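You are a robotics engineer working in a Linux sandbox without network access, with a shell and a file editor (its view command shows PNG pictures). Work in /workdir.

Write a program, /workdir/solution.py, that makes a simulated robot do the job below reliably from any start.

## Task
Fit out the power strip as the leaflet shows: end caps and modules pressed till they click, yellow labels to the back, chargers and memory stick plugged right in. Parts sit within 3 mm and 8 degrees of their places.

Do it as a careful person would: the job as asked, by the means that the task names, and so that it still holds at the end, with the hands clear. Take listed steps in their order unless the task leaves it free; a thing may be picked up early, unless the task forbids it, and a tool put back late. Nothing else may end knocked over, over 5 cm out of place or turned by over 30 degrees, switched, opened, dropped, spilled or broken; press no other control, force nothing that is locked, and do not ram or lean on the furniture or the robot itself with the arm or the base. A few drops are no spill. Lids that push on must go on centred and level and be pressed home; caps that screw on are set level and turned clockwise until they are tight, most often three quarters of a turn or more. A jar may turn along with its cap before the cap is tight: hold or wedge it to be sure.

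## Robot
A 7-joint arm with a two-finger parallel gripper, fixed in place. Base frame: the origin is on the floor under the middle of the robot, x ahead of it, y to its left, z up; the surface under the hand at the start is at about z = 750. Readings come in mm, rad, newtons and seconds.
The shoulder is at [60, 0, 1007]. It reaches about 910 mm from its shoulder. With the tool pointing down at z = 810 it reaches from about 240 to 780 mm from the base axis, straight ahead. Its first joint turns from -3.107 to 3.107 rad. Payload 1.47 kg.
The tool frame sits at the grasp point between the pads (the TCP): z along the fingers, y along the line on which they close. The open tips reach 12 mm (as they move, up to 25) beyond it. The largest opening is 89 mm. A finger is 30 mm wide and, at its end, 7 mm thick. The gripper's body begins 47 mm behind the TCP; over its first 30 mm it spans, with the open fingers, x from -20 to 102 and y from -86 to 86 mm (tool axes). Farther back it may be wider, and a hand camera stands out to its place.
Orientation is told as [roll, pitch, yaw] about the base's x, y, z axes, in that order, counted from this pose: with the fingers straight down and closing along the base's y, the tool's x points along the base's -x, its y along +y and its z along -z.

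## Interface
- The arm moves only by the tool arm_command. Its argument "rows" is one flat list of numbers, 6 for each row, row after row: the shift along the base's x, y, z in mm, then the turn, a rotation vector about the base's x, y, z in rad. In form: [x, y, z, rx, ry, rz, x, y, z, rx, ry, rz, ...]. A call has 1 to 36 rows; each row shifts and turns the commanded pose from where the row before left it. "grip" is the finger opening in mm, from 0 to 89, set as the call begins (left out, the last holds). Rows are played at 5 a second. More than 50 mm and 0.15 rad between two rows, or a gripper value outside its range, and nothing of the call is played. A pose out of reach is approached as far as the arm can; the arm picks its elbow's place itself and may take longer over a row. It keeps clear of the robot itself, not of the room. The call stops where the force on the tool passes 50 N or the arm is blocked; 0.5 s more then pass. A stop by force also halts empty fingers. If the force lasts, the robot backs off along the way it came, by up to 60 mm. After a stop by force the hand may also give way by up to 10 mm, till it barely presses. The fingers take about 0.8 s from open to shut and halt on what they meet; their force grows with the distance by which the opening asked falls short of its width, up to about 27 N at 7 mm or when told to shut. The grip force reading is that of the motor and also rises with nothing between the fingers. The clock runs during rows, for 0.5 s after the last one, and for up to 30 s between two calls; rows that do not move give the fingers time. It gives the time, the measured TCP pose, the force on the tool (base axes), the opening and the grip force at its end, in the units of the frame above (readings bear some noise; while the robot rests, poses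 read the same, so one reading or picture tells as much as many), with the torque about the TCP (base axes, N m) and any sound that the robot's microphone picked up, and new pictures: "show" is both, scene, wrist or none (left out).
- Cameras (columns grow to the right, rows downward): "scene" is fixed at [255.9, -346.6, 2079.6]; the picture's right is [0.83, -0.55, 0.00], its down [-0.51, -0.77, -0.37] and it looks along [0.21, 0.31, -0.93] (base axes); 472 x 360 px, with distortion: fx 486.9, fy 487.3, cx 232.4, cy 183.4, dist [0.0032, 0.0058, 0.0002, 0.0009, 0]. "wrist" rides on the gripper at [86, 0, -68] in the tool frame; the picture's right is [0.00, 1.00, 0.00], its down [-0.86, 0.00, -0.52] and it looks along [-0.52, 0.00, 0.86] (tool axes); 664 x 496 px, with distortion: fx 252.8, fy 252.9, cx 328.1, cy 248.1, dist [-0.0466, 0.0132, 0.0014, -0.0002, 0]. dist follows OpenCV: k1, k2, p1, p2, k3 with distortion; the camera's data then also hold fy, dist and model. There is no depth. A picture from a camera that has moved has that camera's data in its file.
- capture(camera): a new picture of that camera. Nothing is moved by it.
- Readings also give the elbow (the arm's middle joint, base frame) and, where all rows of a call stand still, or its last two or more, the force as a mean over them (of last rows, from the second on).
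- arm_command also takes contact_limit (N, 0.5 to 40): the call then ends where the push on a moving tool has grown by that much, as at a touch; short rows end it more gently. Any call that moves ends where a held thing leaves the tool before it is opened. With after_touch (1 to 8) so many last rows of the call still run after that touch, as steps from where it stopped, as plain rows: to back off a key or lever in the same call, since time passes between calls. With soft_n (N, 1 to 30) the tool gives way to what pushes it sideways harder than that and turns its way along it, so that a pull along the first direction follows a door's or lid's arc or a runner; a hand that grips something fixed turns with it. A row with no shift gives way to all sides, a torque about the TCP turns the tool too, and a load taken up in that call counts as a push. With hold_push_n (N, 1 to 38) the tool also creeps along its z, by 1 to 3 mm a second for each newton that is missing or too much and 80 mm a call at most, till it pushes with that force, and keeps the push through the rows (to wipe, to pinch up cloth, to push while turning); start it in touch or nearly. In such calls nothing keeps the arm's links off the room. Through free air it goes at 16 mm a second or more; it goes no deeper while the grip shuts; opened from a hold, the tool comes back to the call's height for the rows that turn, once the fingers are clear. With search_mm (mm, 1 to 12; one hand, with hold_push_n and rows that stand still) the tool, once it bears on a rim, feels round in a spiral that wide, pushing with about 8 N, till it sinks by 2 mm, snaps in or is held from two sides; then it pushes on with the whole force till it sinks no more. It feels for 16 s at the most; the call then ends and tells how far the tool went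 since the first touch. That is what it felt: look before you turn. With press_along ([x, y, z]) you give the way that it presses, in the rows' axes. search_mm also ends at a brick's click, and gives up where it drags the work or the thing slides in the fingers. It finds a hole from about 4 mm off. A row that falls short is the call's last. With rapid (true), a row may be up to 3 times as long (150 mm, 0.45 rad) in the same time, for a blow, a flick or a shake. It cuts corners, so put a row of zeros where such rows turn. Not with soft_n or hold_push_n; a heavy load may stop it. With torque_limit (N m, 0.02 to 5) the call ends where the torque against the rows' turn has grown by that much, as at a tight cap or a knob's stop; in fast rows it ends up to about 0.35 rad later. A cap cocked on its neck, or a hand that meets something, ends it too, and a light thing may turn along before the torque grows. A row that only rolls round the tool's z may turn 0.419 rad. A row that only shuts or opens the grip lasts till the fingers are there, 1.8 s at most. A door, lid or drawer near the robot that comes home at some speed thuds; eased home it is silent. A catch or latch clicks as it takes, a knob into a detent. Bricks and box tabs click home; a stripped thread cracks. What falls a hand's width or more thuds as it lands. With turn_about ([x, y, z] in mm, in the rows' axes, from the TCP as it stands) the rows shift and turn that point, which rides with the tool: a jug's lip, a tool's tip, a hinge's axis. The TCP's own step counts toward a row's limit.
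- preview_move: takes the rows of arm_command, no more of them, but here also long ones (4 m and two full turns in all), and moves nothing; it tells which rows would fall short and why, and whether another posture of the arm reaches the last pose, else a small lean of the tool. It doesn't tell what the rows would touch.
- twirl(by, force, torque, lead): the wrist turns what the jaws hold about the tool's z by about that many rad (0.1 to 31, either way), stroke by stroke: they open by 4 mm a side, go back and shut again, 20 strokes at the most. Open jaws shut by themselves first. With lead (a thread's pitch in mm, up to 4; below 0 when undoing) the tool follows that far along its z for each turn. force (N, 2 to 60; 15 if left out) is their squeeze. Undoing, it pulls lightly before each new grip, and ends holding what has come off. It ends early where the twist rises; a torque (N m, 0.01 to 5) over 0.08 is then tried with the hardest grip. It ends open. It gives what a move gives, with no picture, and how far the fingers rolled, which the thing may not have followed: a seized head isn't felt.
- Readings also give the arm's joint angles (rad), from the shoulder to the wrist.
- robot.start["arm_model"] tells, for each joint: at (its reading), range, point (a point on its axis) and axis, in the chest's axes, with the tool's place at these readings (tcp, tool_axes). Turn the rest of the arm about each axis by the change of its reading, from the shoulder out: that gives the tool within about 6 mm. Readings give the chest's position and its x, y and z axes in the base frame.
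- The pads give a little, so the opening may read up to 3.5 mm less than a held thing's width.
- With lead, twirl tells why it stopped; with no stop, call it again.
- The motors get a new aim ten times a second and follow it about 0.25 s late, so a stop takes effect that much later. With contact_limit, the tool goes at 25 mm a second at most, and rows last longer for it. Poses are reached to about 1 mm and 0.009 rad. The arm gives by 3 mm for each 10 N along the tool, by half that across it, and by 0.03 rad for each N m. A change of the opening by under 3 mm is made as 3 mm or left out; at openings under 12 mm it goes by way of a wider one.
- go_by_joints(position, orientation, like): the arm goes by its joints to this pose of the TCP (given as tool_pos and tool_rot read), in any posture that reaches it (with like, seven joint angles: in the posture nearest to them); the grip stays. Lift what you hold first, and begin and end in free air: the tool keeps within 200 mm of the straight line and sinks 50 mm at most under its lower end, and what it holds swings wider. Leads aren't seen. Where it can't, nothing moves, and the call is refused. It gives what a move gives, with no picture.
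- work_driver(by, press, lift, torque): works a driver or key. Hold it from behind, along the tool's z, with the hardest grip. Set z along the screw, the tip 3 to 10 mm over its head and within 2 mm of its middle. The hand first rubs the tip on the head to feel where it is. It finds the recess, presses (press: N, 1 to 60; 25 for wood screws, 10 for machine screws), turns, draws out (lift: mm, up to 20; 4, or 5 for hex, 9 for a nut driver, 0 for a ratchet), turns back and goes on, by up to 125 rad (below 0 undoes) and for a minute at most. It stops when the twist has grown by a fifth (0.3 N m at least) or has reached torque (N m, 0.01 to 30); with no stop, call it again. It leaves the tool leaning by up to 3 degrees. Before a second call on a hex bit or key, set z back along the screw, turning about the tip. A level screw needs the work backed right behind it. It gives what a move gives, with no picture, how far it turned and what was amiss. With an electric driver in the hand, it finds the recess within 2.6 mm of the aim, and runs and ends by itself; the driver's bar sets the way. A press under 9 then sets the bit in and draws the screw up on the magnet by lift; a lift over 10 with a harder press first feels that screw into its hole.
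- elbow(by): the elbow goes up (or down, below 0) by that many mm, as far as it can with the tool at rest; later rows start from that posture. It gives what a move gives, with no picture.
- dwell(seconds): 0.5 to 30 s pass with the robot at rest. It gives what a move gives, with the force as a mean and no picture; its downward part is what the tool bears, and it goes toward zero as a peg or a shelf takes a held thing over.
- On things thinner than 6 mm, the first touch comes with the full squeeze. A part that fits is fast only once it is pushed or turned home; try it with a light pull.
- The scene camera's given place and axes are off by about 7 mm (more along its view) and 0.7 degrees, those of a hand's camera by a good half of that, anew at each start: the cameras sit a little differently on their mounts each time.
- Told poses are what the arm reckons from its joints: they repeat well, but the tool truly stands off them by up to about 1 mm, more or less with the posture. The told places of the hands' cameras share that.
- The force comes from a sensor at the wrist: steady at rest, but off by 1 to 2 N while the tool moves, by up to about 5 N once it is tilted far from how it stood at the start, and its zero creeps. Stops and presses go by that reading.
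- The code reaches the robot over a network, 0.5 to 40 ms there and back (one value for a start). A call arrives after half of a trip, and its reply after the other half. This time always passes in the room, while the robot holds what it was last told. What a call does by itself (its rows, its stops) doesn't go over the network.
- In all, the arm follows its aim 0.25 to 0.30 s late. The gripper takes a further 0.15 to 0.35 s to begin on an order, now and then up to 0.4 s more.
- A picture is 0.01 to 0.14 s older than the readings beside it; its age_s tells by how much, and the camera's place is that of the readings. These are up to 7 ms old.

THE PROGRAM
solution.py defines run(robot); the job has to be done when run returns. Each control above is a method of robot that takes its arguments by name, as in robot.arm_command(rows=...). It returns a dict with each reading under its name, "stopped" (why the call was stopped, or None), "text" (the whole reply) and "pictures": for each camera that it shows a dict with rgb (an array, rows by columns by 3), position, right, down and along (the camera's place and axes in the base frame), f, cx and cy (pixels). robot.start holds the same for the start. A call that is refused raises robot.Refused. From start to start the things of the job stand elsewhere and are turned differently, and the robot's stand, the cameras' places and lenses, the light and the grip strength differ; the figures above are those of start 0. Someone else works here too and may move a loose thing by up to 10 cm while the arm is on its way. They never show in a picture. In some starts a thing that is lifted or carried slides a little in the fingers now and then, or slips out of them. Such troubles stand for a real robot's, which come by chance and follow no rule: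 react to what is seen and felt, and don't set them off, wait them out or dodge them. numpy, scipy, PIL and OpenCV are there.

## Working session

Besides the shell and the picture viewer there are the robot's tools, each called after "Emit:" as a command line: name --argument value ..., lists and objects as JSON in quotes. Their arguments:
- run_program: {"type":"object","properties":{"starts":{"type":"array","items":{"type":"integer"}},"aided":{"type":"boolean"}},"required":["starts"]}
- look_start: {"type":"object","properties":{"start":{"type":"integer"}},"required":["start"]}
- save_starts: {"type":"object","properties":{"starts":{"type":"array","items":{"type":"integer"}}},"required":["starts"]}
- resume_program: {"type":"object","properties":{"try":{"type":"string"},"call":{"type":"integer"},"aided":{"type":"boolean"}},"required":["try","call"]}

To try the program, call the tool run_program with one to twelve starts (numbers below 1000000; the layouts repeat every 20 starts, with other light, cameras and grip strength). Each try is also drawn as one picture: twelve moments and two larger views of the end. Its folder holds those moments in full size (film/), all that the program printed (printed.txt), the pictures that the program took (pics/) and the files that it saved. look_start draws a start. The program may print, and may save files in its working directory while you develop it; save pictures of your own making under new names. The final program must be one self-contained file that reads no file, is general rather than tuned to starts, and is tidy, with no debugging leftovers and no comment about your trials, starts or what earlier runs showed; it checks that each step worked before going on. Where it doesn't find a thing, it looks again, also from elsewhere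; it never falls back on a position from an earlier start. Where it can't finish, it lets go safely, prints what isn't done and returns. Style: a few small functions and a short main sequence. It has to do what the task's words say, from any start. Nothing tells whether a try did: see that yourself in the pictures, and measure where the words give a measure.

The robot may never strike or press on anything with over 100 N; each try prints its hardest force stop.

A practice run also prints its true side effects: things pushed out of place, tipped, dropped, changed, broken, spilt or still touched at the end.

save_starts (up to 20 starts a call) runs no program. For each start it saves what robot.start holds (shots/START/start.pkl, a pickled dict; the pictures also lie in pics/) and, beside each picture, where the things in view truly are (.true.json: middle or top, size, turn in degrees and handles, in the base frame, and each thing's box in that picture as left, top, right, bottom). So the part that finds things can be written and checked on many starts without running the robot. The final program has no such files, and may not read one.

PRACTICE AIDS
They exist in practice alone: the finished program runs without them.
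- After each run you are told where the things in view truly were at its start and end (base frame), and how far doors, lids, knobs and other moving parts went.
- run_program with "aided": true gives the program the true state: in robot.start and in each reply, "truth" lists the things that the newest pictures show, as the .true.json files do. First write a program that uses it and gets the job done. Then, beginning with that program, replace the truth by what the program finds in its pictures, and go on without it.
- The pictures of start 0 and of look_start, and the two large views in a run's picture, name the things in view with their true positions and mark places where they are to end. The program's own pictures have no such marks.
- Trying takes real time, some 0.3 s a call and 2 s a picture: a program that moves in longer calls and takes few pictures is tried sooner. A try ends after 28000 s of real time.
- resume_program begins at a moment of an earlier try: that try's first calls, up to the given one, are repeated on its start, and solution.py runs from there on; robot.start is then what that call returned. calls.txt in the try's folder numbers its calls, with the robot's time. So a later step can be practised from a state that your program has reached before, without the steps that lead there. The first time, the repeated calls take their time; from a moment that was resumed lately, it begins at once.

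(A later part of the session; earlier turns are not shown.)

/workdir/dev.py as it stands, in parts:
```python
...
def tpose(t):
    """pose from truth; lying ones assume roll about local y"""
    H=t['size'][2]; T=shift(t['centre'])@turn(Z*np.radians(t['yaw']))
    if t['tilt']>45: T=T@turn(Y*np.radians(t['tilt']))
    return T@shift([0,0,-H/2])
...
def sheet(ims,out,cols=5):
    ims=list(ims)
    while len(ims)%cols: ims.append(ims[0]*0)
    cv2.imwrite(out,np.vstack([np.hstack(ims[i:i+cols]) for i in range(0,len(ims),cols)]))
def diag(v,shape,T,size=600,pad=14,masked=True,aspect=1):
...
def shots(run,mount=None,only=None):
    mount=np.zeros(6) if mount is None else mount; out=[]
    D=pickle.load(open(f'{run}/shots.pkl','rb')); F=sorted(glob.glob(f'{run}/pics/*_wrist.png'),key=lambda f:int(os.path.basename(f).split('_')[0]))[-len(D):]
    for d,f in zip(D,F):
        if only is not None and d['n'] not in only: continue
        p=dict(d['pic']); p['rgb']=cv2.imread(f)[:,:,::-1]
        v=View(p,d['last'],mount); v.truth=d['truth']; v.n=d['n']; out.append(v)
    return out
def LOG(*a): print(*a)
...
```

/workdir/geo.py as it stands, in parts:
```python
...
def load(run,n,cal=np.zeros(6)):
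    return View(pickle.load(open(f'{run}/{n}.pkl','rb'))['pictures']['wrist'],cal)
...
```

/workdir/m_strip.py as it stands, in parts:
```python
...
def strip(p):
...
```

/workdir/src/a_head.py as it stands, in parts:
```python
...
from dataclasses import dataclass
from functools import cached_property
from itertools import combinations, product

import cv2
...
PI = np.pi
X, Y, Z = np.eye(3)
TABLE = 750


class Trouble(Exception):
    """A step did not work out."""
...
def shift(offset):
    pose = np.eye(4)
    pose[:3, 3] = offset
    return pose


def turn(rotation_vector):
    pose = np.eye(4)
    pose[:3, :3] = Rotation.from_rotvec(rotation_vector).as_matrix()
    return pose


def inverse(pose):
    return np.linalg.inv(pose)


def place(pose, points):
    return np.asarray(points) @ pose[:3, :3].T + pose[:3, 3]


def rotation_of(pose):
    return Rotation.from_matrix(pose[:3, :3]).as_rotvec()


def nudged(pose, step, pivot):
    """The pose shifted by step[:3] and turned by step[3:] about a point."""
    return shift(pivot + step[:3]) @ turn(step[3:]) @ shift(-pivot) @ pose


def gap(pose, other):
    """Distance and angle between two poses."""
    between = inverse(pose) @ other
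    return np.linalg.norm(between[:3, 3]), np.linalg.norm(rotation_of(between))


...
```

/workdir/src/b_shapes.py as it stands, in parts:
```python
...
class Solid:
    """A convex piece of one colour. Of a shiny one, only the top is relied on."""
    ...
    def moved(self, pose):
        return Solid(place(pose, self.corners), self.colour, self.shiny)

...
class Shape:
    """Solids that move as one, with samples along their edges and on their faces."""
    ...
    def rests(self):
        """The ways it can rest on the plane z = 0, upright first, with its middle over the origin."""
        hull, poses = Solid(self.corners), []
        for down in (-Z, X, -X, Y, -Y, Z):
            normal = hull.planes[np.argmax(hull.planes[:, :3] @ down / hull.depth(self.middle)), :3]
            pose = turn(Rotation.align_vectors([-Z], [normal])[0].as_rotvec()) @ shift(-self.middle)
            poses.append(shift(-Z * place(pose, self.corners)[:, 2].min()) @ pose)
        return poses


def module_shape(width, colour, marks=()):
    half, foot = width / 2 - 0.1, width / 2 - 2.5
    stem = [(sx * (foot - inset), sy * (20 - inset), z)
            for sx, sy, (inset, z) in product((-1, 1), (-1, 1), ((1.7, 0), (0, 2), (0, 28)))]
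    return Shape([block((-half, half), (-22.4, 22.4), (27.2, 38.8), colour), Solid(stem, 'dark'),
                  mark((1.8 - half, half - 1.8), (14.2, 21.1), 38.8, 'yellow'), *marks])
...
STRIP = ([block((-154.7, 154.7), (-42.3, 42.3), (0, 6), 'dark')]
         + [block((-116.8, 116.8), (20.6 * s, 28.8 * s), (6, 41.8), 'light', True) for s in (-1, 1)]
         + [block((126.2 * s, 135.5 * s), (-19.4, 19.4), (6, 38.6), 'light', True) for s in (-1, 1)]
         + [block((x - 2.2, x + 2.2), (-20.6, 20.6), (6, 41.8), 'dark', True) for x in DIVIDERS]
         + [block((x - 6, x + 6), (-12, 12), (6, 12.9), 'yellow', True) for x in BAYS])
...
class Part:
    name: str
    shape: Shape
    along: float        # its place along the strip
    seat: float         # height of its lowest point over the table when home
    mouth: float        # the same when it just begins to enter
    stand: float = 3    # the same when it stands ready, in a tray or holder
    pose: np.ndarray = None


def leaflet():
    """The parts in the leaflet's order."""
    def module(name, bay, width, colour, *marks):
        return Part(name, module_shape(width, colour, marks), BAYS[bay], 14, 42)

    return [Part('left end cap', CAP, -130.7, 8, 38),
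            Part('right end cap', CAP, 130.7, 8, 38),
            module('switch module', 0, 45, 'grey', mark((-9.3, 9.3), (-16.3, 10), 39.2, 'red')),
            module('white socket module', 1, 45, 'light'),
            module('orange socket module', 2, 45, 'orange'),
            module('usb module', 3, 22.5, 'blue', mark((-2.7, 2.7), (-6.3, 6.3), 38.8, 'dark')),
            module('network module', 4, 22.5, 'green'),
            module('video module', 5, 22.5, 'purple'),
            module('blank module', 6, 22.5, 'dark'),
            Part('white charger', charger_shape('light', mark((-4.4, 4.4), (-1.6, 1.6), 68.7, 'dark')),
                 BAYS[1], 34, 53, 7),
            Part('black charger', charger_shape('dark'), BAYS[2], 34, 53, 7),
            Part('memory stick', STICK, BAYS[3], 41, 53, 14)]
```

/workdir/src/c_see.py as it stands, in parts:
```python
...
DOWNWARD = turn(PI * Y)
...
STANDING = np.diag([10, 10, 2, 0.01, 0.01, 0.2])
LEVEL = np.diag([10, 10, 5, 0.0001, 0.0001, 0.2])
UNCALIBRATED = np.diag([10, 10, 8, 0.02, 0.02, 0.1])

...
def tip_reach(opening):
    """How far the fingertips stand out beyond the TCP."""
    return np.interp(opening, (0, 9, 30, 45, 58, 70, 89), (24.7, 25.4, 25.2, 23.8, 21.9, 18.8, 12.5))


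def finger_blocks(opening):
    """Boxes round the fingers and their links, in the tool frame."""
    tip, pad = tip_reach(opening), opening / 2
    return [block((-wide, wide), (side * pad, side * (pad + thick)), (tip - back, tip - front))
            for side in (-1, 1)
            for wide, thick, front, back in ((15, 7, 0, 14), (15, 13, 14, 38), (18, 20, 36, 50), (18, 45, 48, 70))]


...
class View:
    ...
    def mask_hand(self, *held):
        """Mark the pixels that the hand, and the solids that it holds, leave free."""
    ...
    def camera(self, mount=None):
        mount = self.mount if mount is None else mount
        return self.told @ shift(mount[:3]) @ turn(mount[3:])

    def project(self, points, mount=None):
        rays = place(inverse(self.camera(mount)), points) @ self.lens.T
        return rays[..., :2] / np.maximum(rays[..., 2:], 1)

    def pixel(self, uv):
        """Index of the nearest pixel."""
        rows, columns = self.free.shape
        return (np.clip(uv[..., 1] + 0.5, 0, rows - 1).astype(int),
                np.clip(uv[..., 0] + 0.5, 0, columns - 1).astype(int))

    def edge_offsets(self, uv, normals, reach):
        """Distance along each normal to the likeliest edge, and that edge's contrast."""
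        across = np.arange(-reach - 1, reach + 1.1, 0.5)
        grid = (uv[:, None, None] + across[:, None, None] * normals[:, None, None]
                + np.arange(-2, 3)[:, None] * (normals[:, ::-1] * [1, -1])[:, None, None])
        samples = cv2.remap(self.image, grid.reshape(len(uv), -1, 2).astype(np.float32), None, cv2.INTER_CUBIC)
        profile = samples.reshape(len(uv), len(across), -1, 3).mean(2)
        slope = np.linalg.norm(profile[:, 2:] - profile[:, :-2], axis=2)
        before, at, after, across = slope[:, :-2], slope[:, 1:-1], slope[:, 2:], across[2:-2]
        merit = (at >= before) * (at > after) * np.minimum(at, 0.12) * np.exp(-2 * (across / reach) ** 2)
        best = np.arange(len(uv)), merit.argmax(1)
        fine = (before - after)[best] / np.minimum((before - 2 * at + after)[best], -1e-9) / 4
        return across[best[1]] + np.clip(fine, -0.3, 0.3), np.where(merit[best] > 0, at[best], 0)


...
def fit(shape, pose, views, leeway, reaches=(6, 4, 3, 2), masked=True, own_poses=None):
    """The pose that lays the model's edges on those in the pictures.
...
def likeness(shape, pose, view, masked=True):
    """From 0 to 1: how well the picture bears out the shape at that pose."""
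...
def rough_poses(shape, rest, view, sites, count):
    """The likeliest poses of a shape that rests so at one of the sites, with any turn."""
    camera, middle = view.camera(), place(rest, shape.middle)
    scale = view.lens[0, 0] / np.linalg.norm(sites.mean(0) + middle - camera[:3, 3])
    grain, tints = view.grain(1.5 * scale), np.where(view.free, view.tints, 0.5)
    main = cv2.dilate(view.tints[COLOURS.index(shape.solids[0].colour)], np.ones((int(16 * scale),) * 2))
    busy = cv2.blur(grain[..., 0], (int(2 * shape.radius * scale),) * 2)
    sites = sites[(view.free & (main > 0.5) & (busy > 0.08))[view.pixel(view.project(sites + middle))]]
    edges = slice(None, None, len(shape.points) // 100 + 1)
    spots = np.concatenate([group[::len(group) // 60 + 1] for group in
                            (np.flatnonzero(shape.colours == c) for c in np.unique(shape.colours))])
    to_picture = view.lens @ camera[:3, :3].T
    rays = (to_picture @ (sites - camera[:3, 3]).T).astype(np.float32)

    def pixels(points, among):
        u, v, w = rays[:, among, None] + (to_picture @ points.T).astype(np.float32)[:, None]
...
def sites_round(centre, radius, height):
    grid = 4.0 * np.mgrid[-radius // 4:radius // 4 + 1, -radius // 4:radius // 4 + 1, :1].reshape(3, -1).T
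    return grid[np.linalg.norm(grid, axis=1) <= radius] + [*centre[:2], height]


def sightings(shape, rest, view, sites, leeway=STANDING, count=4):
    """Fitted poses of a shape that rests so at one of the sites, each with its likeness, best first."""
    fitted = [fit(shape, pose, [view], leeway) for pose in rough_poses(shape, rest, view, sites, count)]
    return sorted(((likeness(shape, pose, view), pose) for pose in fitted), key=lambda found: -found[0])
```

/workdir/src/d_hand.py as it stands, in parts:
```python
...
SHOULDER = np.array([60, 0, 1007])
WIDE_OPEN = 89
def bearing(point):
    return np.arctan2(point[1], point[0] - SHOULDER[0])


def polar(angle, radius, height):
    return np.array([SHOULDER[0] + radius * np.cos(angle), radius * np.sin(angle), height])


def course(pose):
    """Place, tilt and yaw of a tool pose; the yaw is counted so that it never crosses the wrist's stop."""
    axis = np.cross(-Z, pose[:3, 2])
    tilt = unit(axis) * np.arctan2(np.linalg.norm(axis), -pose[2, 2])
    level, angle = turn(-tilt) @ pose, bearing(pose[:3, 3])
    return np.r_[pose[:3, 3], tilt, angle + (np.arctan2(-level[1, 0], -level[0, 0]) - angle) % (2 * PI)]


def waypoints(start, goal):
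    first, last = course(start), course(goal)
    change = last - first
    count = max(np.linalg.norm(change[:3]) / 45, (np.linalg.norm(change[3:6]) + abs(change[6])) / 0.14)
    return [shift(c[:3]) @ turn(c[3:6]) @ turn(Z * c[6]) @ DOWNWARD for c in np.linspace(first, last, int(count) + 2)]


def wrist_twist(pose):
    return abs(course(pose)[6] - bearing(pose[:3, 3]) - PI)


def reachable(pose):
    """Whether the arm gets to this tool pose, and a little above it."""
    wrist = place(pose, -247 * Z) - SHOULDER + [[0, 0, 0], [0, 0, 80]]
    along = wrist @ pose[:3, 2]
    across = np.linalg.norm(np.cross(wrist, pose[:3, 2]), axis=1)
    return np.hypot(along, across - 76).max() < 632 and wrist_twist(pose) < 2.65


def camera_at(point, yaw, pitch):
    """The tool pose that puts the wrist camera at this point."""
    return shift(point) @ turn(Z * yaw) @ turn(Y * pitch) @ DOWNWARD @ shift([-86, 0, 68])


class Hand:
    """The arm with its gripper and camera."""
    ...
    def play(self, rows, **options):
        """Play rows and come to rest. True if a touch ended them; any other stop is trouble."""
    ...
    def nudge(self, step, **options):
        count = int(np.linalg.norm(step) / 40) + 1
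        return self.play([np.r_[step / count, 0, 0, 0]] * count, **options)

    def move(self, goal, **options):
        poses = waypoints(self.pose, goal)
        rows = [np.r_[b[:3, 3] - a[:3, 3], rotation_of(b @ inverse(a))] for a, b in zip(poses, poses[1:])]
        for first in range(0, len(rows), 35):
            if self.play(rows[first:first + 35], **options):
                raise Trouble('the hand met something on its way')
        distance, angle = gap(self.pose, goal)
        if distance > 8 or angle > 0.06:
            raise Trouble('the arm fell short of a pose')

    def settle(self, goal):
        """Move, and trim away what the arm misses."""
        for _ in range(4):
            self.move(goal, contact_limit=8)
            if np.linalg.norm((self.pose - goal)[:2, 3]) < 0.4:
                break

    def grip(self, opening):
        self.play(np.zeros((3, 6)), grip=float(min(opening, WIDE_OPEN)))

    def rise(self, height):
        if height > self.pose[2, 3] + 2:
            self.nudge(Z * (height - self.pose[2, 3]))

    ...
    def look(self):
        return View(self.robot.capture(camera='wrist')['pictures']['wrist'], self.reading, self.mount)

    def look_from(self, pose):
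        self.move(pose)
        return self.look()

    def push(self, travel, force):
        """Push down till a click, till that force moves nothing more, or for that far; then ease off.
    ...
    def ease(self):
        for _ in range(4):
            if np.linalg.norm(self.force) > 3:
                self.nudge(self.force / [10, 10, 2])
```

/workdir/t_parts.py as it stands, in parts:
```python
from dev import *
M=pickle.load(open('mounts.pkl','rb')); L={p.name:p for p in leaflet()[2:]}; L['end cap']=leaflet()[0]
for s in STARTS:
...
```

View /workdir/v/a.png

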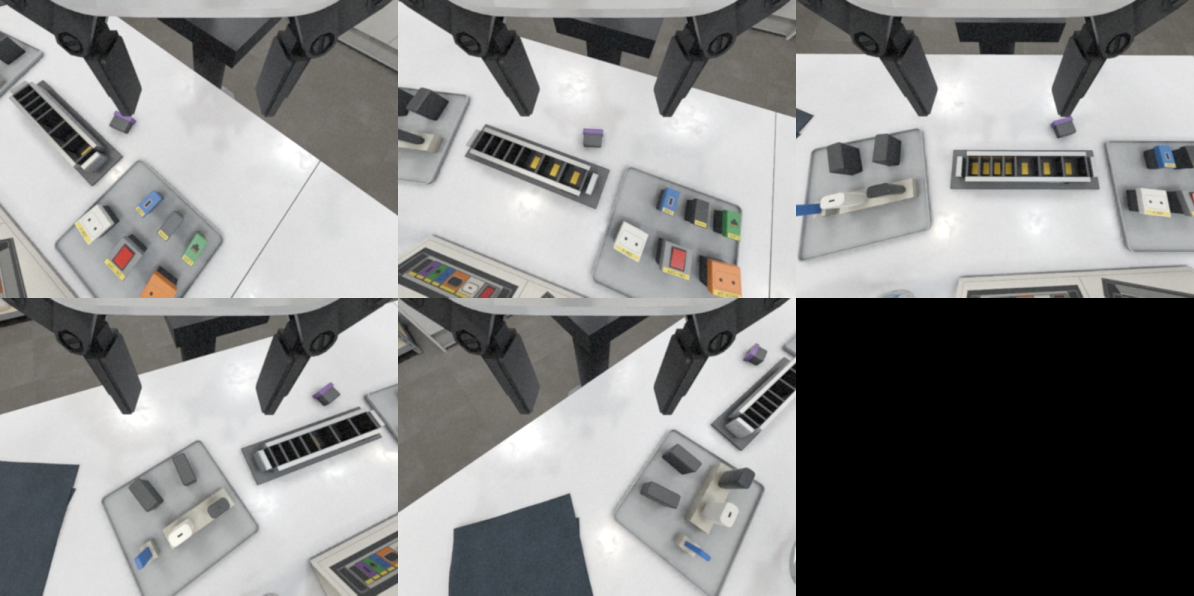

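```bash
cd /workdir; python - <<'EOF'
s=open('/workdir/src/c_see.py').read()
s=s.replace("sites = sites[(view.free & (main > 0.5) & (busy > 0.08))[view.pixel(view.project(sites + middle))]]","sites = sites[((main > 0.5) & (busy > 0.05))[view.pixel(view.project(sites + middle))]]")
s=s.replace('''    def edge_offsets(''','''    def shows(self, shape, pose):
        """Whether most of the shape lies in the free part of the picture."""
        return self.free[self.pixel(self.project(place(pose, shape.points)))].mean() > 0.7

    def edge_offsets(''')
s=s.replace('''UNCALIBRATED = ''','''SLIDING = np.diag([3, 3, 0.2, 0.0001, 0.0001, 0.02])
UNCALIBRATED = ''')
open('/workdir/src/c_see.py','w').write(s)
s=open('/workdir/src/b_shapes.py').read()
s=s.replace('''    pose: np.ndarray = None

''','''    pose: np.ndarray = None
    pressed: bool = False   # heard or felt to be home
    staged: bool = False    # set down on bare table, ready to be tipped over

    @property
    def plug(self):
        """Plugs can't stand by themselves."""
        return self.stand > 3

    @property
    def middle(self):
        return place(self.pose, self.shape.middle)

''')
s=s.replace('''            poses.append(shift(-Z * place(pose, self.corners)[:, 2].min()) @ pose)
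        return poses
''','''            poses.append(shift(-Z * place(pose, self.corners)[:, 2].min()) @ pose)
        return poses

    def nearest_rest(self, pose):
        """The rest, turned about the vertical, that comes nearest to this attitude."""
        rest = max(self.rests, key=lambda rest: rest[2, :3] @ pose[2, :3])
        spin = pose[:2, :3] @ rest[:2, :3].T
        return turn(Z * np.arctan2(spin[1, 0] - spin[0, 1], spin.trace())) @ rest
''')
open('/workdir/src/b_shapes.py','w').write(s)
EOF
cat > src/e_bench.py <<'EOF'
# ---------------------------------------------------------------- what is where

SURE = 0.55


class Relief:
    """The height of what stands on the table, on a grid of 1 mm, widened by a margin."""

    CORNER, SIZE = np.array([0, -800]), np.array([1000, 1600])

    def __init__(self, solids, floor, margin):
        heights = np.full(self.SIZE[::-1], floor, np.float32)
        for solid in sorted(solids, key=lambda solid: solid.corners[:, 2].max()):
            outline = cv2.convexHull((solid.corners[:, :2] - self.CORNER).round().astype(np.int32))
            cv2.fillConvexPoly(heights, outline, float(max(floor, solid.corners[:, 2].max())))
        self.heights = cv2.dilate(heights, np.ones((2 * margin + 1,) * 2))

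    def room(self, pose, points):
        """How far these points could sink."""
        points = place(pose, points)
        column, row = np.clip(points[:, :2] - self.CORNER + 0.5, 0, self.SIZE - 1).astype(int).T
        return (points[:, 2] - self.heights[row, column]).min()


class Bench:
    """The strip and the parts, as last seen."""

    def __init__(self, hand):
        self.hand, self.parts, self.fitted = hand, leaflet(), []
        self.strip, self.strip_shape, self.views = None, Shape(STRIP, 5), []
        self.outlooks = cycle([(610, 0.35, 0), (520, 0.1, 0.15), (560, 0.6, -0.15)])

    @property
    def loose(self):
        return [part for part in self.parts if part not in self.fitted]

    def seat(self, part, height=None):
        return self.strip @ shift([part.along, 0, part.seat if height is None else height])

    def relief(self, floor, margin, without=None):
        things = [(self.strip_shape, self.strip)]
        things += [(part.shape, part.pose) for part in self.loose if part.pose is not None and part is not without]
        return Relief([solid.moved(pose) for shape, pose in things for solid in shape.solids], floor, margin)

    def add_to_strip(self, part):
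        self.fitted.append(part)
        home = shift([part.along, 0, part.seat])
        self.strip_shape = Shape(self.strip_shape.solids + [solid.moved(home) for solid in part.shape.solids], 5)

    def survey(self):
        """Look over the whole table, each time from other places, and find the strip and the loose parts."""
        radius, pitch, offset = next(self.outlooks)
        self.hand.rise(950)
        self.hand.grip(WIDE_OPEN)
        self.views = [self.hand.look_from(camera_at(polar(angle, radius, 1080), PI + angle, pitch))
                      for angle in np.linspace(0.7, -0.7, 5) + offset]
        self.find_strip()
        self.find_parts()

    def find_strip(self):
        shape, calibrated = self.strip_shape, self.strip is not None
        found = [sighting for view in self.views for sighting in
                 sightings(shape, shape.rests[0], view, sites_under(view, TABLE), LEVEL if calibrated else UNCALIBRATED)]
        score, pose = max(found, key=first, default=(0, None))
        LOG('strip', score, pose[:3, 3])
        if score < SURE:
            raise Trouble("the strip can't be found")
        pose = shape.nearest_rest(pose) + np.outer([*pose[:2, 3], TABLE, 0], [0, 0, 0, 1])
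        pose[:3, 3] = *pose[:2, 3], TABLE
        self.strip = fit(shape, pose, self.views, SLIDING) if calibrated else self.calibrate(pose)

    def calibrate(self, pose):
        """Look at the strip from all sides, to learn both its pose and how the camera truly sits."""
        shape, views, own_poses = self.strip_shape, [], []
        self.hand.move(camera_at(polar(0, 480, 1080), PI, 0))
        for yaw, pitch, back, height in ((0.5, 0, 70, 220), (0.5, 0.5, 0, 220), (1, 0.25, 40, 240),
                                         (1.5, 0.5, 0, 220), (1.5, 0, 70, 220)):
            eye = pose[:3, 3] + place(turn(Z * yaw * PI), [-back, 0, height])
            view = self.hand.look_from(camera_at(eye, yaw * PI, pitch))
            found = sightings(shape, shape.rests[0], view, sites_round(pose[:3, 3], 120, TABLE), UNCALIBRATED)
            if found and found[0][0] > SURE:
                views.append(view)
                own_poses.append(found[0][1])
        if len(views) >= 3:
            pose = fit(shape, pose, views, LEVEL, (6, 4, 3, 2, 2), own_poses=own_poses)
            for view in views + self.views:
                view.mask_hand()
            LOG('calibrated', pose[:3, 3], self.hand.mount * [1, 1, 1, 57.3, 57.3, 57.3], [round(float(likeness(shape, pose, view)), 2) for view in views])
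            if np.median([likeness(shape, pose, view) for view in views]) > 0.7:
                return pose
        self.hand.mount[:] = 0
        raise Trouble("the strip can't be made out from near by")

    def find_parts(self):
        """Give each loose part its likeliest pose, the surest first. Most parts are found upright."""
        for part in self.loose:
            part.pose, part.staged = None, False
        claims = []
        for ways, enough in ((slice(0, 1), 0.65), (slice(1, None), 0.4)):
            claims += [(*self.borne_out(part.shape, pose), part) for part in self.loose if part.pose is None
                       for view in self.views for pose in self.candidates(part, view, ways)]
            for score, pose, part in sorted(claims, key=first, reverse=True):
                if score > enough and part.pose is None and self.unclaimed(part, pose):
                    part.pose = self.as_handed(part, pose, -Y)
                    LOG('found', part.name, score, ERR(part, part.pose))

    def candidates(self, part, view, ways, near=None):
        """Poses that one view suggests for a part that rests in one of these ways."""
        for rest in part.shape.rests[ways]:
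            height = TABLE + (part.stand if rest[2, 2] > 0.9 else 2)
            sites = sites_under(view, height) if near is None else sites_round(near, 130, height)
            yield from (pose for score, pose in sightings(part.shape, rest, view, sites) if score > 0.25)

    def borne_out(self, shape, pose):
        """The likeness and the pose on which the survey's views agree."""
        views = [view for view in self.views if view.shows(shape, pose)]
        if not views:
            return 0, pose
        pose = fit(shape, pose, views, STANDING, (3, 2))
        return np.mean(sorted([0.4] + [likeness(shape, pose, view) for view in views])[-3:]), pose

    def unclaimed(self, part, pose):
        """Whether no other part is known to be there."""
        middle = place(pose, part.shape.middle)
        others = [other.middle for other in self.loose if other.pose is not None and other is not part]
        others += [place(self.seat(other), other.shape.middle) for other in self.fitted]
        return all(np.linalg.norm(middle - other) > 20 for other in others)

    @staticmethod
    def as_handed(part, pose, way):
        """A plug looks the same both ways round: keep its x axis pointing that way."""
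        return pose @ turn(Z * PI) if part.plug and pose[:3, 0] @ way < 0 else pose

    def look_for(self, part):
        """Take a close look at a part that should be under the hand, or else near by."""
        view, shape = self.hand.look(), part.shape
        sites = sites_round(part.middle, 12, place(part.pose, shape.corners)[:, 2].min())
        found = sightings(shape, shape.nearest_rest(part.pose), view, sites)
        if not found or found[0][0] < SURE:
            LOG('not at its place', part.name, found and found[0][0], ERR(part, part.pose))
            found += [(likeness(shape, pose, view), pose) for pose in
                      self.candidates(part, view, slice(None), part.middle) if self.unclaimed(part, pose)]
        score, pose = max(found, key=first, default=(0, None))
        if score < SURE:
            raise Trouble(f'the {part.name} is not where it was')
        part.pose = self.as_handed(part, pose, part.pose[:3, 0])
        LOG('close', part.name, score, ERR(part, part.pose))

    def track_strip(self, view):
        shape = self.strip_shape
        pose = fit(shape, self.strip, [view], SLIDING)
        found = [(likeness(shape, pose, view), pose)]
        if found[0][0] < 0.7:
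            found += sightings(shape, shape.rests[0], view, sites_round(pose[:3, 3], 120, self.strip[2, 3]), SLIDING)
        score, pose = max(found, key=first)
        LOG('track strip', found[0][0], score, (pose - self.strip)[:3, 3], np.degrees(rotation_of(pose @ inverse(self.strip))[2]))
        if score < SURE:
            raise Trouble('the strip is not where it was')
        self.strip = pose

    def work_spots(self, part):
        """Patches of bare table within easy reach, the nearest to a part first."""
        relief, spots = self.relief(TABLE, 20, part), []
        for radius, angle in product((380, 420, 460), np.arange(-0.9, 0.91, 0.1)):
            spot = polar(angle, radius, TABLE)
            patch = sites_round(spot, 64, TABLE)
            pixels = [(view, view.pixel(view.project(patch))) for view in self.views]
            shades = [np.percentile(view.image[pixel].min(1), 3) for view, pixel in pixels if view.free[pixel].all()]
            if max(shades, default=0) > 0.72 and relief.room(np.eye(4), patch) > -1:
                spots.append(spot)
        return sorted(spots, key=lambda spot: np.linalg.norm(spot - part.middle))


EOF
python - <<'EOF'
s=open('/workdir/src/e_bench.py').read()
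s=s.replace('''        pose = shape.nearest_rest(pose) + np.outer([*pose[:2, 3], TABLE, 0], [0, 0, 0, 1])
        pose[:3, 3] = *pose[:2, 3], TABLE
''','''        pose = shift([*pose[:2, 3], TABLE]) @ shape.nearest_rest(pose)
''')
open('/workdir/src/e_bench.py','w').write(s)
s=open('/workdir/src/c_see.py').read()
s=s.replace('''def sightings(''','''def sites_under(view, height):
    return sites_round(view.camera()[:3, 3], 280, height)


def sightings(''')
s=s.replace("key=lambda found: -found[0])","key=first, reverse=True)")
open('/workdir/src/c_see.py','w').write(s)
s=open('/workdir/src/a_head.py').read()
s=s.replace("from functools import cached_property\nfrom itertools import combinations, product\n","from functools import cache, cached_property\nfrom itertools import combinations, cycle, product\nfrom operator import itemgetter\n")
s=s.replace("TABLE = 750\n","TABLE = 750\nfirst = itemgetter(0)\n")
open('/workdir/src/a_head.py','w').write(s)
s=open('/workdir/src/d_hand.py').read()
s=s.replace('''    first, last = course(start), course(goal)
    change = last - first
''','''    ends = course(start), course(goal)
    change = ends[1] - ends[0]
''').replace("np.linspace(first, last, int(count) + 2)","np.linspace(*ends, int(count) + 2)")
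s=s.replace('''        for first in range(0, len(rows), 35):
            if self.play(rows[first:first + 35], **options):''','''        for done in range(0, len(rows), 35):
            if self.play(rows[done:done + 35], **options):''')
open('/workdir/src/d_hand.py','w').write(s)
EOF
cat > src/f_plan.py <<'EOF'
# ---------------------------------------------------------------- choosing a grasp

SLACK = 10      # how much wider than a part the fingers open


@dataclass
class Grasp:
    tool: np.ndarray    # the tool's pose in the part's frame
    width: float
    cost: float


@cache
def hand_points(width):
    """Points throughout the hand, in the tool frame, as its fingers open from this width by SLACK."""
    fingers = [np.vstack([a.corners, b.corners]) for a, b in zip(finger_blocks(width), finger_blocks(width + SLACK))]
    body = [[(-20, -86, -77), (102, 86, -47)], [(-50, -50, -250), (50, 50, -77)]]
    points = []
    for corners, spacing in [(box, 6) for box in fingers] + list(zip(body, (13, 35))):
        ends = zip(np.min(corners, axis=0), np.max(corners, axis=0))
        points += product(*(np.linspace(low, high, int((high - low) / spacing) + 2) for low, high in ends))
    return np.array(points)


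@cache
def grasps(shape):
    """Ways to pinch a part's head across y or x. Much pad on it, near its middle, costs least."""
    corners, found = shape.solids[0].corners, []
    low, high = corners.min(0), corners.max(0)
    for spin, lean in product(np.arange(4) * PI / 2, np.radians(range(-180, 180, 10))):
        axes = turn(Z * spin) @ turn(Y * lean) @ DOWNWARD
        width = round(abs(axes[:3, 1]) @ (high - low))
        face = np.array(list(product(*([(a + b) / 2] if abs(across) > 0.5 else np.arange(a + 0.5, b)
                                       for a, b, across in zip(low, high, axes[:3, 1])))))
        x, _, z = (face @ axes[:3, :3]).T
        middle, nearest = shape.middle @ axes[:3, :3], (shape.corners @ axes[:3, 2]).min()
        for depth, offset in product((8.5, 12, 16, 20, 25), range(-18, 19, 3)):
            centre, tip = x.mean() + offset, z.min() - 0.5 + depth
            area = np.sum((abs(x - centre) < 14.5) & (z < tip))
            if area > 30 and tip - nearest < 55:
                cost = 0.015 * abs(centre - middle[0]) - 0.7 * np.log(min(area, 350)) + abs(np.sin(spin))
                found.append(Grasp(axes @ shift([centre, 0, tip - tip_reach(width)]), width, cost + 0.005 * depth))
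    return found


def pose_cost(tool, width, relief, most_lean, sunk=0):
    """What speaks against holding the hand like this; infinite if it can't be done."""
    lean = np.arccos(np.clip(-tool[2, 2], -1, 1))
    if lean > most_lean or abs(tool[2, 1]) > 0.25 or not reachable(tool):
        return np.inf
    room = relief.room(tool, hand_points(width))
    outreach = np.linalg.norm((place(tool, -150 * Z) - SHOULDER)[:2])
    return (1.5 * lean + 0.05 * wrist_twist(tool) + 0.004 * max(0, outreach - 650)
            + np.select([room < 1.5 - sunk, room < 1.5], [np.inf, 0.8], 0))


def goals(bench, part):
    """Where a part may go next, best first: a pose, whether it is the seat, and how far the hand may lean."""
    upright = part.pose[2, 2] > 0.9
    if upright or part.plug and part.staged:
        yield bench.seat(part), True, 0.8 if part.plug else 0.2
    elif part.staged:
        inward = -polar(bearing(part.middle), 1, 0) + SHOULDER * X
        axis = max((s * part.pose[:3, i] for i in (0, 1) for s in (-1, 1)), key=lambda a: a @ np.cross(inward, Z))
        yield shift([*part.middle[:2], TABLE]) @ part.shape.nearest_rest(turn(axis * PI / 2) @ part.pose), False, 0.8
    if not (upright and part.plug):
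        rest = part.shape.nearest_rest(part.pose)
        head = rest[:3, 2] if abs(rest[2, 2]) < 0.5 else rest[:3, 0]
        for spot, askew in product(bench.work_spots(part)[:6], (0, 0.6, -0.6)):
            yield shift(spot) @ turn(Z * (bearing(spot) + PI + askew - np.arctan2(head[1], head[0]))) @ rest, False, 0.6


def plan(bench, part):
    """A grasp that suits both the part as it lies and its next goal; the goal; whether that is its seat."""
    table = bench.relief(TABLE + 1, 2, part)
    around = table if part.staged else bench.relief(TABLE + 4, 3, part)
    picks = []
    for grasp in grasps(part.shape):
        tool = part.pose @ grasp.tool
        cost = grasp.cost + pose_cost(tool, grasp.width, around, 1.05 if part.staged else 0.55)
        if cost < np.inf:
            may_meet_tray = not part.staged and place(tool, hand_points(grasp.width))[:, 2].min() < TABLE + 12
            picks.append((cost + 0.5 * may_meet_tray, grasp))
    for goal, is_seat, most_lean in goals(bench, part):
        sunk = part.mouth - part.seat - 8 if is_seat else 0
        cost, grasp = min(((cost + pose_cost(goal @ grasp.tool, grasp.width, table, most_lean, sunk), grasp)
                           for cost, grasp in picks), key=first, default=(np.inf, None))
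        if cost < np.inf:
            return grasp, goal, is_seat
    raise Trouble(f'there is no way to take hold of the {part.name}')


EOF
cat > src/g_steps.py <<'EOF'
# ---------------------------------------------------------------- the steps

PRESS = 33


def travel(bench, goal, part=None, grip=None):
    """Take the hand to a pose, low over all that is on the way. grip is a held part's pose in the tool frame."""
    hand, points = bench.hand, hand_points(round(bench.hand.opening))
    if part:
        points = np.vstack([points, place(grip, part.shape.corners)])
    relief = bench.relief(TABLE + 48, 25, part)
    height = max(pose[2, 3] - relief.room(pose, points) for pose in waypoints(hand.pose, goal)) + 10
    hand.rise(height)
    hand.move(shift(Z * max(0, height - goal[2, 3])) @ goal)
    if height > goal[2, 3] + 2:
        hand.move(goal, contact_limit=8)


def look_over(bench, part, tool):
    """Look at a part from above a tool pose, with the fingers out of the way."""
    relief = bench.relief(TABLE + 48, 10)
    travel(bench, shift(Z * max(50, 10 - relief.room(tool, hand_points(WIDE_OPEN)))) @ tool)
    bench.hand.grip(WIDE_OPEN)
    bench.look_for(part)


def pick(bench, part):
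    """Take a part in a grasp that suits its next goal."""
    hand = bench.hand
    grasp, goal, is_seat = plan(bench, part)
    for _ in range(3):
        tool = part.pose @ grasp.tool
        look_over(bench, part, tool)
        grasp, goal, is_seat = plan(bench, part)
        if gap(tool, part.pose @ grasp.tool)[0] < 15:
            break
    tool = part.pose @ grasp.tool
    LOG('grasp', part.name, 'seat' if is_seat else goal[:3, 3], 'w', grasp.width, 'tcp', grasp.tool[:3, 3], 'z', grasp.tool[:3, 2], 'x', grasp.tool[:3, 0])
    drop = hand.pose[2, 3] - tool[2, 3]
    hand.move(shift(Z * drop) @ tool, grip=float(grasp.width + SLACK))
    if hand.nudge(tool[:3, 3] - hand.pose[:3, 3], contact_limit=5):
        hand.nudge(2 * Z)
    if hand.pose[2, 3] > tool[2, 3] + 6:
        raise Trouble(f'the fingers met something beside the {part.name}')
    hand.grip(0)
    if not -3.5 < hand.opening - grasp.width < 2:
        raise Trouble(f'the fingers missed the {part.name}')
    bench.grip = shift(place(hand.pose[:3, :3].T @ np.eye(4)[:3], 0 * Z) * 0) @ inverse(grasp.tool)
    hand.nudge(25 * Z, contact_limit=25)
    return goal, is_seat


def measure_grip(bench, part):
    """See how the part sits in the fingers, as it may slide and swivel there. Returns the view."""
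    view = bench.hand.look()
    leeway = np.kron(np.eye(2), view.tool[:3, :3]) @ np.diag([2, 0.5, 3, 0.005, 0.05, 0.005])
    pads = place(view.tool, 18 * Z)
    found = []
    for swivel, slide in product((0, 0.15, -0.15), (0, 4, 8)):
        guess = nudged(view.tool @ bench.grip, np.r_[-Z * slide, view.tool[:3, 1] * swivel], pads)
        pose = fit(part.shape, guess, [view], leeway, (5, 3, 2, 2))
        found.append((likeness(part.shape, pose, view) - 0.004 * slide - 0.3 * abs(swivel), pose))
    score, pose = max(found, key=first)
    LOG('held', part.name, score, ERR(part, pose), 'moved', (inverse(view.tool) @ pose - bench.grip)[:3, 3], np.degrees(rotation_of(inverse(view.tool) @ pose @ inverse(bench.grip))))
    if score > 0.35:
        bench.grip = inverse(view.tool) @ pose
    view.mask_hand(Solid(place(bench.grip, part.shape.corners)))
    return view


def bring(bench, part, pose):
    travel(bench, pose @ inverse(bench.grip), part, bench.grip)


def let_go(bench, part):
    hand = bench.hand
    part.pose, bench.grip = hand.pose @ bench.grip, None
    hand.grip(hand.opening + SLACK)
    hand.nudge(45 * Z)


def set_down(bench, part, pose):
    hand = bench.hand
    bring(bench, part, shift(30 * Z) @ pose)
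    measure_grip(bench, part)
    hand.move(shift(8 * Z) @ pose @ inverse(bench.grip), contact_limit=8)
    hand.push(14, 4)
    let_go(bench, part)


def line_up(bench, part):
    """Hold the part just over its mouth, by sight."""
    for _ in range(3):
        before = bench.seat(part, 64) @ inverse(bench.grip)
        bring(bench, part, bench.seat(part, 64))
        bench.track_strip(measure_grip(bench, part))
        if gap(before, bench.seat(part, 64) @ inverse(bench.grip))[0] < 8:
            break
    bench.hand.move(bench.seat(part, 62) @ inverse(bench.grip), contact_limit=8)
    bench.hand.settle(bench.seat(part, part.mouth + 4) @ inverse(bench.grip))


def held_height(bench):
    return (bench.hand.pose @ bench.grip)[2, 3] - bench.strip[2, 3]


def insert(bench, part):
    """Lead the held part into its place, press it as far as the fingers can follow, and let go."""
    hand = bench.hand
    for _ in range(3):
        line_up(bench, part)
        hand.push(11, 12)
        if held_height(bench) > part.mouth - 3:
            LOG('on the rim', held_height(bench))
            hand.play(np.zeros((2, 6)), hold_push_n=14, search_mm=4)
            hand.ease()
        if held_height(bench) < part.mouth - 3:
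            break
    else:
        raise Trouble(f"the {part.name} won't go in")
    room = bench.relief(TABLE, 1, part).room(hand.pose, hand_points(round(hand.opening)))
    part.pressed = hand.push(max(1, min(room, held_height(bench) - part.seat + 6)), PRESS)
    LOG('inserted', part.name, part.pressed, 'over seat', held_height(bench) - part.seat, 'room', room)
    let_go(bench, part)


def press_home(bench, part):
    """Press on the part with the fingertips, to either side of its middle."""
    hand, corners = bench.hand, part.shape.solids[0].corners
    opening, top = max(0, np.ptp(corners[:, 0]) - 17), corners[:, 2].max()
    tool = min((bench.seat(part) @ shift(Z * (top + tip_reach(opening))) @ turn(Z * spin) @ DOWNWARD
                for spin in (PI / 2, -PI / 2)), key=wrist_twist)
    above = (inverse(bench.seat(part)) @ part.pose)[2, 3] + 8
    travel(bench, shift(Z * (above + 20)) @ tool)
    hand.grip(opening)
    hand.settle(shift(Z * above) @ tool)
    clicked = hand.push(above + 5, PRESS)
    part.pressed = clicked or abs(hand.pose[2, 3] - tool[2, 3]) < 3
    LOG('pressed', part.name, clicked, 'over seat', hand.pose[2, 3] - tool[2, 3])
    part.pose = shift(Z * (hand.pose[2, 3] - tool[2, 3])) @ bench.seat(part)
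    hand.nudge(45 * Z)


def check_place(bench, part):
    """Look at a part that was just put into the strip."""
    bench.hand.grip(WIDE_OPEN)
    view = bench.hand.look()
    guesses = [part.pose, bench.seat(part), bench.seat(part, part.seat + 4)]
    poses = [fit(part.shape, guess, [view], np.diag([1, 1, 3, 0.01, 0.01, 0.02]), (5, 3, 2)) for guess in guesses]
    score, part.pose = max(((likeness(part.shape, pose, view), pose) for pose in poses), key=first)
    LOG('check', part.name, score, (inverse(bench.seat(part)) @ part.pose)[:3, 3], ERR(part, part.pose))
    if score < 0.3:
        raise Trouble(f'the {part.name} is not seen in its place')


def in_mouth(bench, part):
    """Whether the part sticks in its place, the right way round, home or not."""
    off = inverse(bench.seat(part)) @ part.pose
    return (np.linalg.norm(off[:2, 3]) < 3 and off[2, 3] < part.mouth - part.seat - 2
            and np.linalg.norm(rotation_of(off)) < 0.14)


def advance(bench, part):
    """Do the next thing for a part."""
    if part.pose is None:
        raise Trouble(f"the {part.name} can't be found")
    if in_mouth(bench, part):
        press_home(bench, part)
        return check_place(bench, part)
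    part.pressed = False
    goal, is_seat = pick(bench, part)
    if is_seat:
        insert(bench, part)
        return check_place(bench, part)
    set_down(bench, part, goal)
    part.staged = True


def free_hand(bench, part):
    """After trouble: put back what is still held, and get clear."""
    hand = bench.hand
    hand.ease()
    if bench.grip is not None and hand.opening > 5:
        set_down(bench, part, part.pose)
    bench.grip = None
    if hand.opening > 5:
        hand.grip(hand.opening + 6)
    hand.rise(950)


def fit_part(bench, part):
    for _ in range(12):
        try:
            advance(bench, part)
            if part.pressed and in_mouth(bench, part):
                return bench.add_to_strip(part)
        except Trouble as trouble:
            print(f'{part.name}: {trouble}; looking again')
            LOG('TROUBLE', trouble)
            free_hand(bench, part)
            bench.survey()
    raise Trouble(f'the {part.name} is not home after many tries')


def run(robot):
    bench = Bench(Hand(robot))
    try:
        bench.hand.home()
        bench.survey()
        for part in bench.parts:
            fit_part(bench, part)
        print('The strip is fitted out.')
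    except (Trouble, robot.Refused) as trouble:
        print(f'Stopped: {trouble}. Not done:', ', '.join(part.name for part in bench.loose))
    bench.hand.rise(1000)
EOF
python - <<'EOF'
s=open('/workdir/src/g_steps.py').read()
s=s.replace("    bench.grip = shift(place(hand.pose[:3, :3].T @ np.eye(4)[:3], 0 * Z) * 0) @ inverse(grasp.tool)\n","    bench.grip = shift((tool - hand.pose)[:3, 3] @ tool[:3, :3] * [1, 0, 1]) @ inverse(grasp.tool)\n")
open('/workdir/src/g_steps.py','w').write(s)
s=open('/workdir/src/e_bench.py').read()
s=s.replace("        self.outlooks = ","        self.grip = None    # the pose of a held part in the tool frame\n        self.outlooks = ")
open('/workdir/src/e_bench.py','w').write(s)
EOF
cat >> dev.py <<'EOF'
def ERR(part,pose): return ''
class FakeHand:
    def __init__(s,m): s.mount=m
EOF
cat > t_survey.py <<'EOF'
from dev import *
import dev
dev.LOG=lambda *a:None
for s in map(int,sys.argv[1:]):
    t0=time.time(); m=np.zeros(6); V=shots(f'runs/008_start{s}',m); b=Bench(FakeHand(m)); b.views=V
    tr={(t['name'],tuple(t['centre'])):t for v in V for t in v.truth if 'size' in t}
    T=tpose([t for t in tr.values() if t['name']=='power strip'][0]); S=b.strip_shape
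    own=[(v,sightings(S,S.rests[0],v,sites_round(T[:3,3],30,750),UNCALIBRATED)) for v in V]; own=[(v,f[0][1]) for v,f in own if f and f[0][0]>.6]
    b.strip=fit(S,T,[o[0] for o in own],np.diag([.3,.3,.3,1e-4,1e-4,.005]),(6,4,3,2,2),own_poses=[o[1] for o in own])
    sc={}; dev.LOG=lambda *a:sc.__setitem__(a[1],a[2])
    b.find_parts(); out=[]
    for p in b.parts:
        if p.pose is None: out.append(p.name[:7]+':NONE'); continue
        e=min(np.linalg.norm(p.middle-t['centre']) for t in tr.values() if t['name'] in p.name)
        out.append(f'{p.name[:7]}:{sc[p.name]:.2f}/{e:.0f}')
    t1=time.time(); pl=[]
    print(s,' '.join(out),round(t1-t0),'spots',len(b.work_spots(b.parts[7])))
    for p in b.parts:
        try:
            g,goal,seat=plan(b,p); t=p.pose@g.tool; top=p.shape.corners[:,2].max()
            pl.append(f"{p.name[:5]}:{'S' if seat else goal[:2,3].round()} w{g.width} l{np.degrees(np.arccos(-t[2,2])):.0f} x{g.tool[0,3]:.0f} d{top-g.tool[2,3]+tip_reach(g.width):.0f}")
        except Trouble as e: pl.append(p.name[:5]+':FAIL')
        b.add_to_strip(p)
    print('    ',' | '.join(pl),round(time.time()-t1))
EOF
(python t_survey.py 0 1 2 3 4 5 > v/o1.txt 2>&1 &  python t_survey.py 6 7 8 9 10 11 > v/o2.txt 2>&1; wait); cat v/o1.txt v/o2.txt
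```

```text
0 left en:0.91/1 right e:0.85/1 switch :0.75/1 white s:0.90/0 orange :0.72/0 usb mod:0.87/1 network:0.73/1 video m:0.75/1 blank m:0.76/1 white c:0.81/1 black c:0.53/258 memory :0.71/1 36 spots 32
     left :S w57 l1 x-6 d20 | right:S w57 l1 x6 d16 | switc:S w45 l0 x0 d9 | white:S w45 l0 x0 d8 | orang:S w45 l0 x0 d8 | usb m:S w45 l0 x9 d8 | netwo:S w45 l0 x6 d8 | video:[446. 211.] w45 l5 x25 d34 | blank:S w45 l0 x-0 d12 | white:S w20 l0 x0 d17 | black:FAIL | memor:S w18 l10 x5 d24 10
1 left en:0.89/1 right e:0.82/1 switch :0.61/1 white s:0.83/1 orange :0.65/3 usb mod:0.81/1 network:0.63/1 video m:0.73/1 blank m:0.67/1 white c:0.73/1 black c:0.57/157 memory :0.89/2 51 spots 34
     left :S w57 l1 x-6 d20 | right:S w57 l0 x6 d16 | switc:S w45 l10 x20 d20 | white:S w45 l0 x0 d8 | orang:[440. 260.] w45 l19 x-0 d16 | usb m:S w45 l0 x6 d8 | netwo:S w45 l1 x9 d8 | video:[491.  87.] w45 l5 x28 d34 | blank:S w45 l0 x-0 d12 | white:S w20 l0 x0 d17 | black:FAIL | memor:S w18 l10 x5 d24 6
2 left en:0.78/1 right e:0.62/1 switch :0.69/1 white s:0.84/0 orange :0.63/1 usb mod:0.85/0 network:0.63/0 video m:0.81/0 blank m:0.73/0 white c:0.77/1 black c:0.57/220 memory :0.75/1 44 spots 8
     left :S w57 l0 x-6 d16 | right:S w57 l1 x6 d20 | switc:S w45 l0 x0 d9 | white:S w45 l0 x0 d8 | orang:S w45 l1 x0 d8 | usb m:S w45 l0 x9 d8 | netwo:S w45 l0 x6 d8 | video:[366. 315.] w45 l5 x23 d36 | blank:S w45 l0 x-0 d12 | white:S w20 l0 x0 d13 | black:FAIL | memor:S w18 l0 x0 d25 10
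3 left en:0.90/1 right e:0.81/1 switch :0.66/1 white s:0.73/1 orange :0.66/1 usb mod:0.79/1 network:0.62/1 video m:0.60/1 blank m:0.72/1 white c:0.85/1 black c:0.57/219 memory :0.87/1 31 spots 12
     left :S w57 l0 x-6 d20 | right:S w57 l0 x6 d16 | switc:S w45 l0 x0 d9 | white:S w45 l0 x0 d8 | orang:S w45 l0 x0 d8 | usb m:S w45 l0 x9 d8 | netwo:S w45 l0 x6 d8 | video:[365. 257.] w45 l5 x28 d34 | blank:S w45 l0 x-0 d12 | white:S w20 l1 x0 d17 | black:FAIL | memor:S w18 l0 x0 d25 9
4 left en:0.91/1 right e:0.91/2 switch :0.66/1 white s:0.83/1 orange :0.77/1 usb mod:0.89/1 network:0.69/0 video m:0.65/1 blank m:0.72/1 white c:0.72/1 black c:0.50/368 memory :0.70/2 31 spots 15
     left :S w57 l1 x-6 d16 | right:S w57 l1 x6 d16 | switc:S w45 l0 x0 d9 | white:S w45 l0 x0 d8 | orang:S w45 l1 x0 d8 | usb m:S w45 l0 x6 d8 | netwo:S w45 l0 x9 d8 | video:[365. 257.] w45 l5 x28 d34 | blank:S w45 l0 x-0 d12 | white:S w20 l0 x0 d17 | black:[ 456. -122.] w20 l0 x-31 d59 | memor:S w18 l0 x0 d25 11
5 left en:0.85/1 right e:0.67/1 switch :0.61/0 white s:0.86/1 orange :0.65/1 usb mod:0.83/1 network:0.67/1 video m:0.68/1 blank m:0.58/1 white c:0.80/1 black c:0.53/111 memory :0.82/1 51 spots 19
     left :S w57 l1 x-6 d16 | right:S w57 l0 x6 d12 | switc:S w45 l10 x-2 d8 | white:S w45 l0 x0 d8 | orang:[380. 330.] w45 l30 x13 d20 | usb m:S w45 l0 x9 d8 | netwo:S w45 l0 x6 d8 | video:[427. 309.] w45 l5 x28 d34 | blank:S w45 l0 x-0 d12 | white:S w20 l0 x0 d17 | black:FAIL | memor:S w18 l0 x0 d25 10
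6 left en:0.89/1 right e:0.81/1 switch :0.59/1 white s:0.78/1 orange :0.69/1 usb mod:0.84/1 network:0.69/1 video m:0.62/1 blank m:0.59/2 white c:0.87/1 black c:0.56/169 memory :0.90/1 55 spots 12
     left :S w57 l1 x-6 d16 | right:S w57 l1 x6 d20 | switc:S w45 l0 x0 d9 | white:S w45 l1 x0 d8 | orang:S w45 l9 x10 d6 | usb m:S w45 l0 x9 d8 | netwo:S w45 l0 x6 d8 | video:[366. 315.] w45 l5 x-28 d34 | blank:S w45 l0 x-0 d12 | white:S w20 l0 x0 d13 | black:FAIL | memor:S w18 l0 x0 d25 11
7 left en:0.84/1 right e:0.82/1 switch :0.69/1 white s:0.80/1 orange :0.85/1 usb mod:0.84/1 network:0.74/1 video m:0.55/1 blank m:0.73/1 white c:0.83/1 black c:0.59/418 memory :0.72/1 32 spots 6
     left :S w57 l1 x-6 d16 | right:S w57 l0 x6 d16 | switc:S w45 l0 x0 d9 | white:S w45 l0 x0 d8 | orang:S w45 l0 x0 d8 | usb m:S w45 l1 x9 d8 | netwo:S w45 l0 x6 d8 | video:[308. 313.] w45 l5 x28 d34 | blank:S w45 l0 x-0 d12 | white:S w20 l0 x0 d17 | black:FAIL | memor:S w18 l0 x0 d25 8
8 left en:0.90/1 right e:0.79/1 switch :0.63/1 white s:0.78/1 orange :0.72/1 usb mod:0.81/1 network:0.60/1 video m:0.59/1 blank m:0.68/1 white c:0.82/0 black c:0.54/253 memory :0.87/1 50 spots 21
     left :S w57 l0 x-6 d16 | right:S w57 l0 x6 d16 | switc:S w45 l0 x0 d9 | white:S w45 l0 x0 d8 | orang:S w45 l10 x16 d24 | usb m:S w45 l0 x9 d8 | netwo:S w45 l0 x9 d8 | video:[390. 226.] w45 l5 x28 d34 | blank:S w45 l0 x-0 d12 | white:S w20 l1 x0 d17 | black:FAIL | memor:S w18 l0 x0 d25 10
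9 left en:0.90/1 right e:0.86/1 switch :0.73/1 white s:0.90/1 orange :0.89/1 usb mod:0.87/1 network:0.75/2 video m:0.61/0 blank m:0.67/1 white c:0.73/1 black c:0.55/1 memory :0.70/0 29 spots 10
     left :S w57 l1 x-6 d16 | right:S w57 l0 x6 d16 | switc:S w45 l0 x0 d9 | white:S w45 l0 x0 d8 | orang:S w45 l0 x0 d8 | usb m:S w45 l0 x9 d8 | netwo:S w45 l0 x6 d8 | video:[365. 257.] w45 l5 x28 d34 | blank:S w45 l0 x-0 d12 | white:S w20 l1 x0 d17 | black:S w20 l0 x0 d16 | memor:S w18 l0 x0 d25 10
10 left en:0.89/1 right e:0.87/1 switch :0.62/1 white s:0.89/1 orange :0.54/2 usb mod:0.86/1 network:0.69/1 video m:0.68/1 blank m:0.58/2 white c:0.89/1 black c:0.52/1 memory :0.90/0 54 spots 22
     left :S w57 l1 x-6 d16 | right:S w57 l0 x6 d16 | switc:S w45 l10 x-2 d8 | white:S w45 l0 x0 d8 | orang:[412. 296.] w45 l20 x-11 d16 | usb m:S w45 l0 x9 d8 | netwo:S w45 l0 x6 d8 | video:[456. 271.] w45 l5 x28 d34 | blank:S w45 l0 x-0 d12 | white:S w20 l0 x0 d13 | black:S w20 l0 x0 d12 | memor:S w18 l0 x0 d25 10
11 left en:0.88/1 right e:0.80/1 switch :0.66/1 white s:0.84/1 orange :0.69/1 usb mod:0.84/1 network:0.67/1 video m:0.65/1 blank m:0.69/1 white c:0.77/1 black c:0.58/340 memory :0.63/1 33 spots 12
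     left :S w57 l1 x-6 d20 | right:S w57 l0 x6 d16 | switc:S w45 l0 x0 d9 | white:S w45 l0 x0 d8 | orang:S w45 l1 x0 d8 | usb m:S w45 l0 x6 d8 | netwo:S w45 l0 x6 d8 | video:[366. 315.] w45 l5 x28 d34 | blank:S w45 l1 x-0 d12 | white:S w20 l0 x0 d17 | black:FAIL | memor:S w18 l0 x0 d25 8
```

```bash
cd /workdir; cat > t1.py <<'EOF'
from dev import *
M=pickle.load(open('mounts.pkl','rb')); L={p.name:p for p in leaflet()}; ims=[]
def tr(v,n): return tpose([t for t in v.truth if t['name']==n][0])
for s in (0,3,7):
    V=shots(f'runs/008_start{s}')
    for v,n in ((V[3],'black charger'),(V[4],'black charger'),(V[1],'switch module'),(V[1],'network module'),(V[1],'blank module')):
        sh=L[n].shape; f=sightings(sh,sh.rests[0],v,sites_round(tr(v,n)[:3,3],16,tr(v,n)[2,3]),UNCALIBRATED)
        T=f[0][1] if f else fit(sh,tr(v,n),[v],UNCALIBRATED); im=diag(v,sh,T,260,6); cv2.putText(im,'%.2f %d'%(likeness(sh,T,v),len(f)),(5,15),0,.5,(0,255,255),1); ims.append(im)
sheet(ims,'v/a.png',5)
EOF
python t1.py
```

```text
(no output)
```

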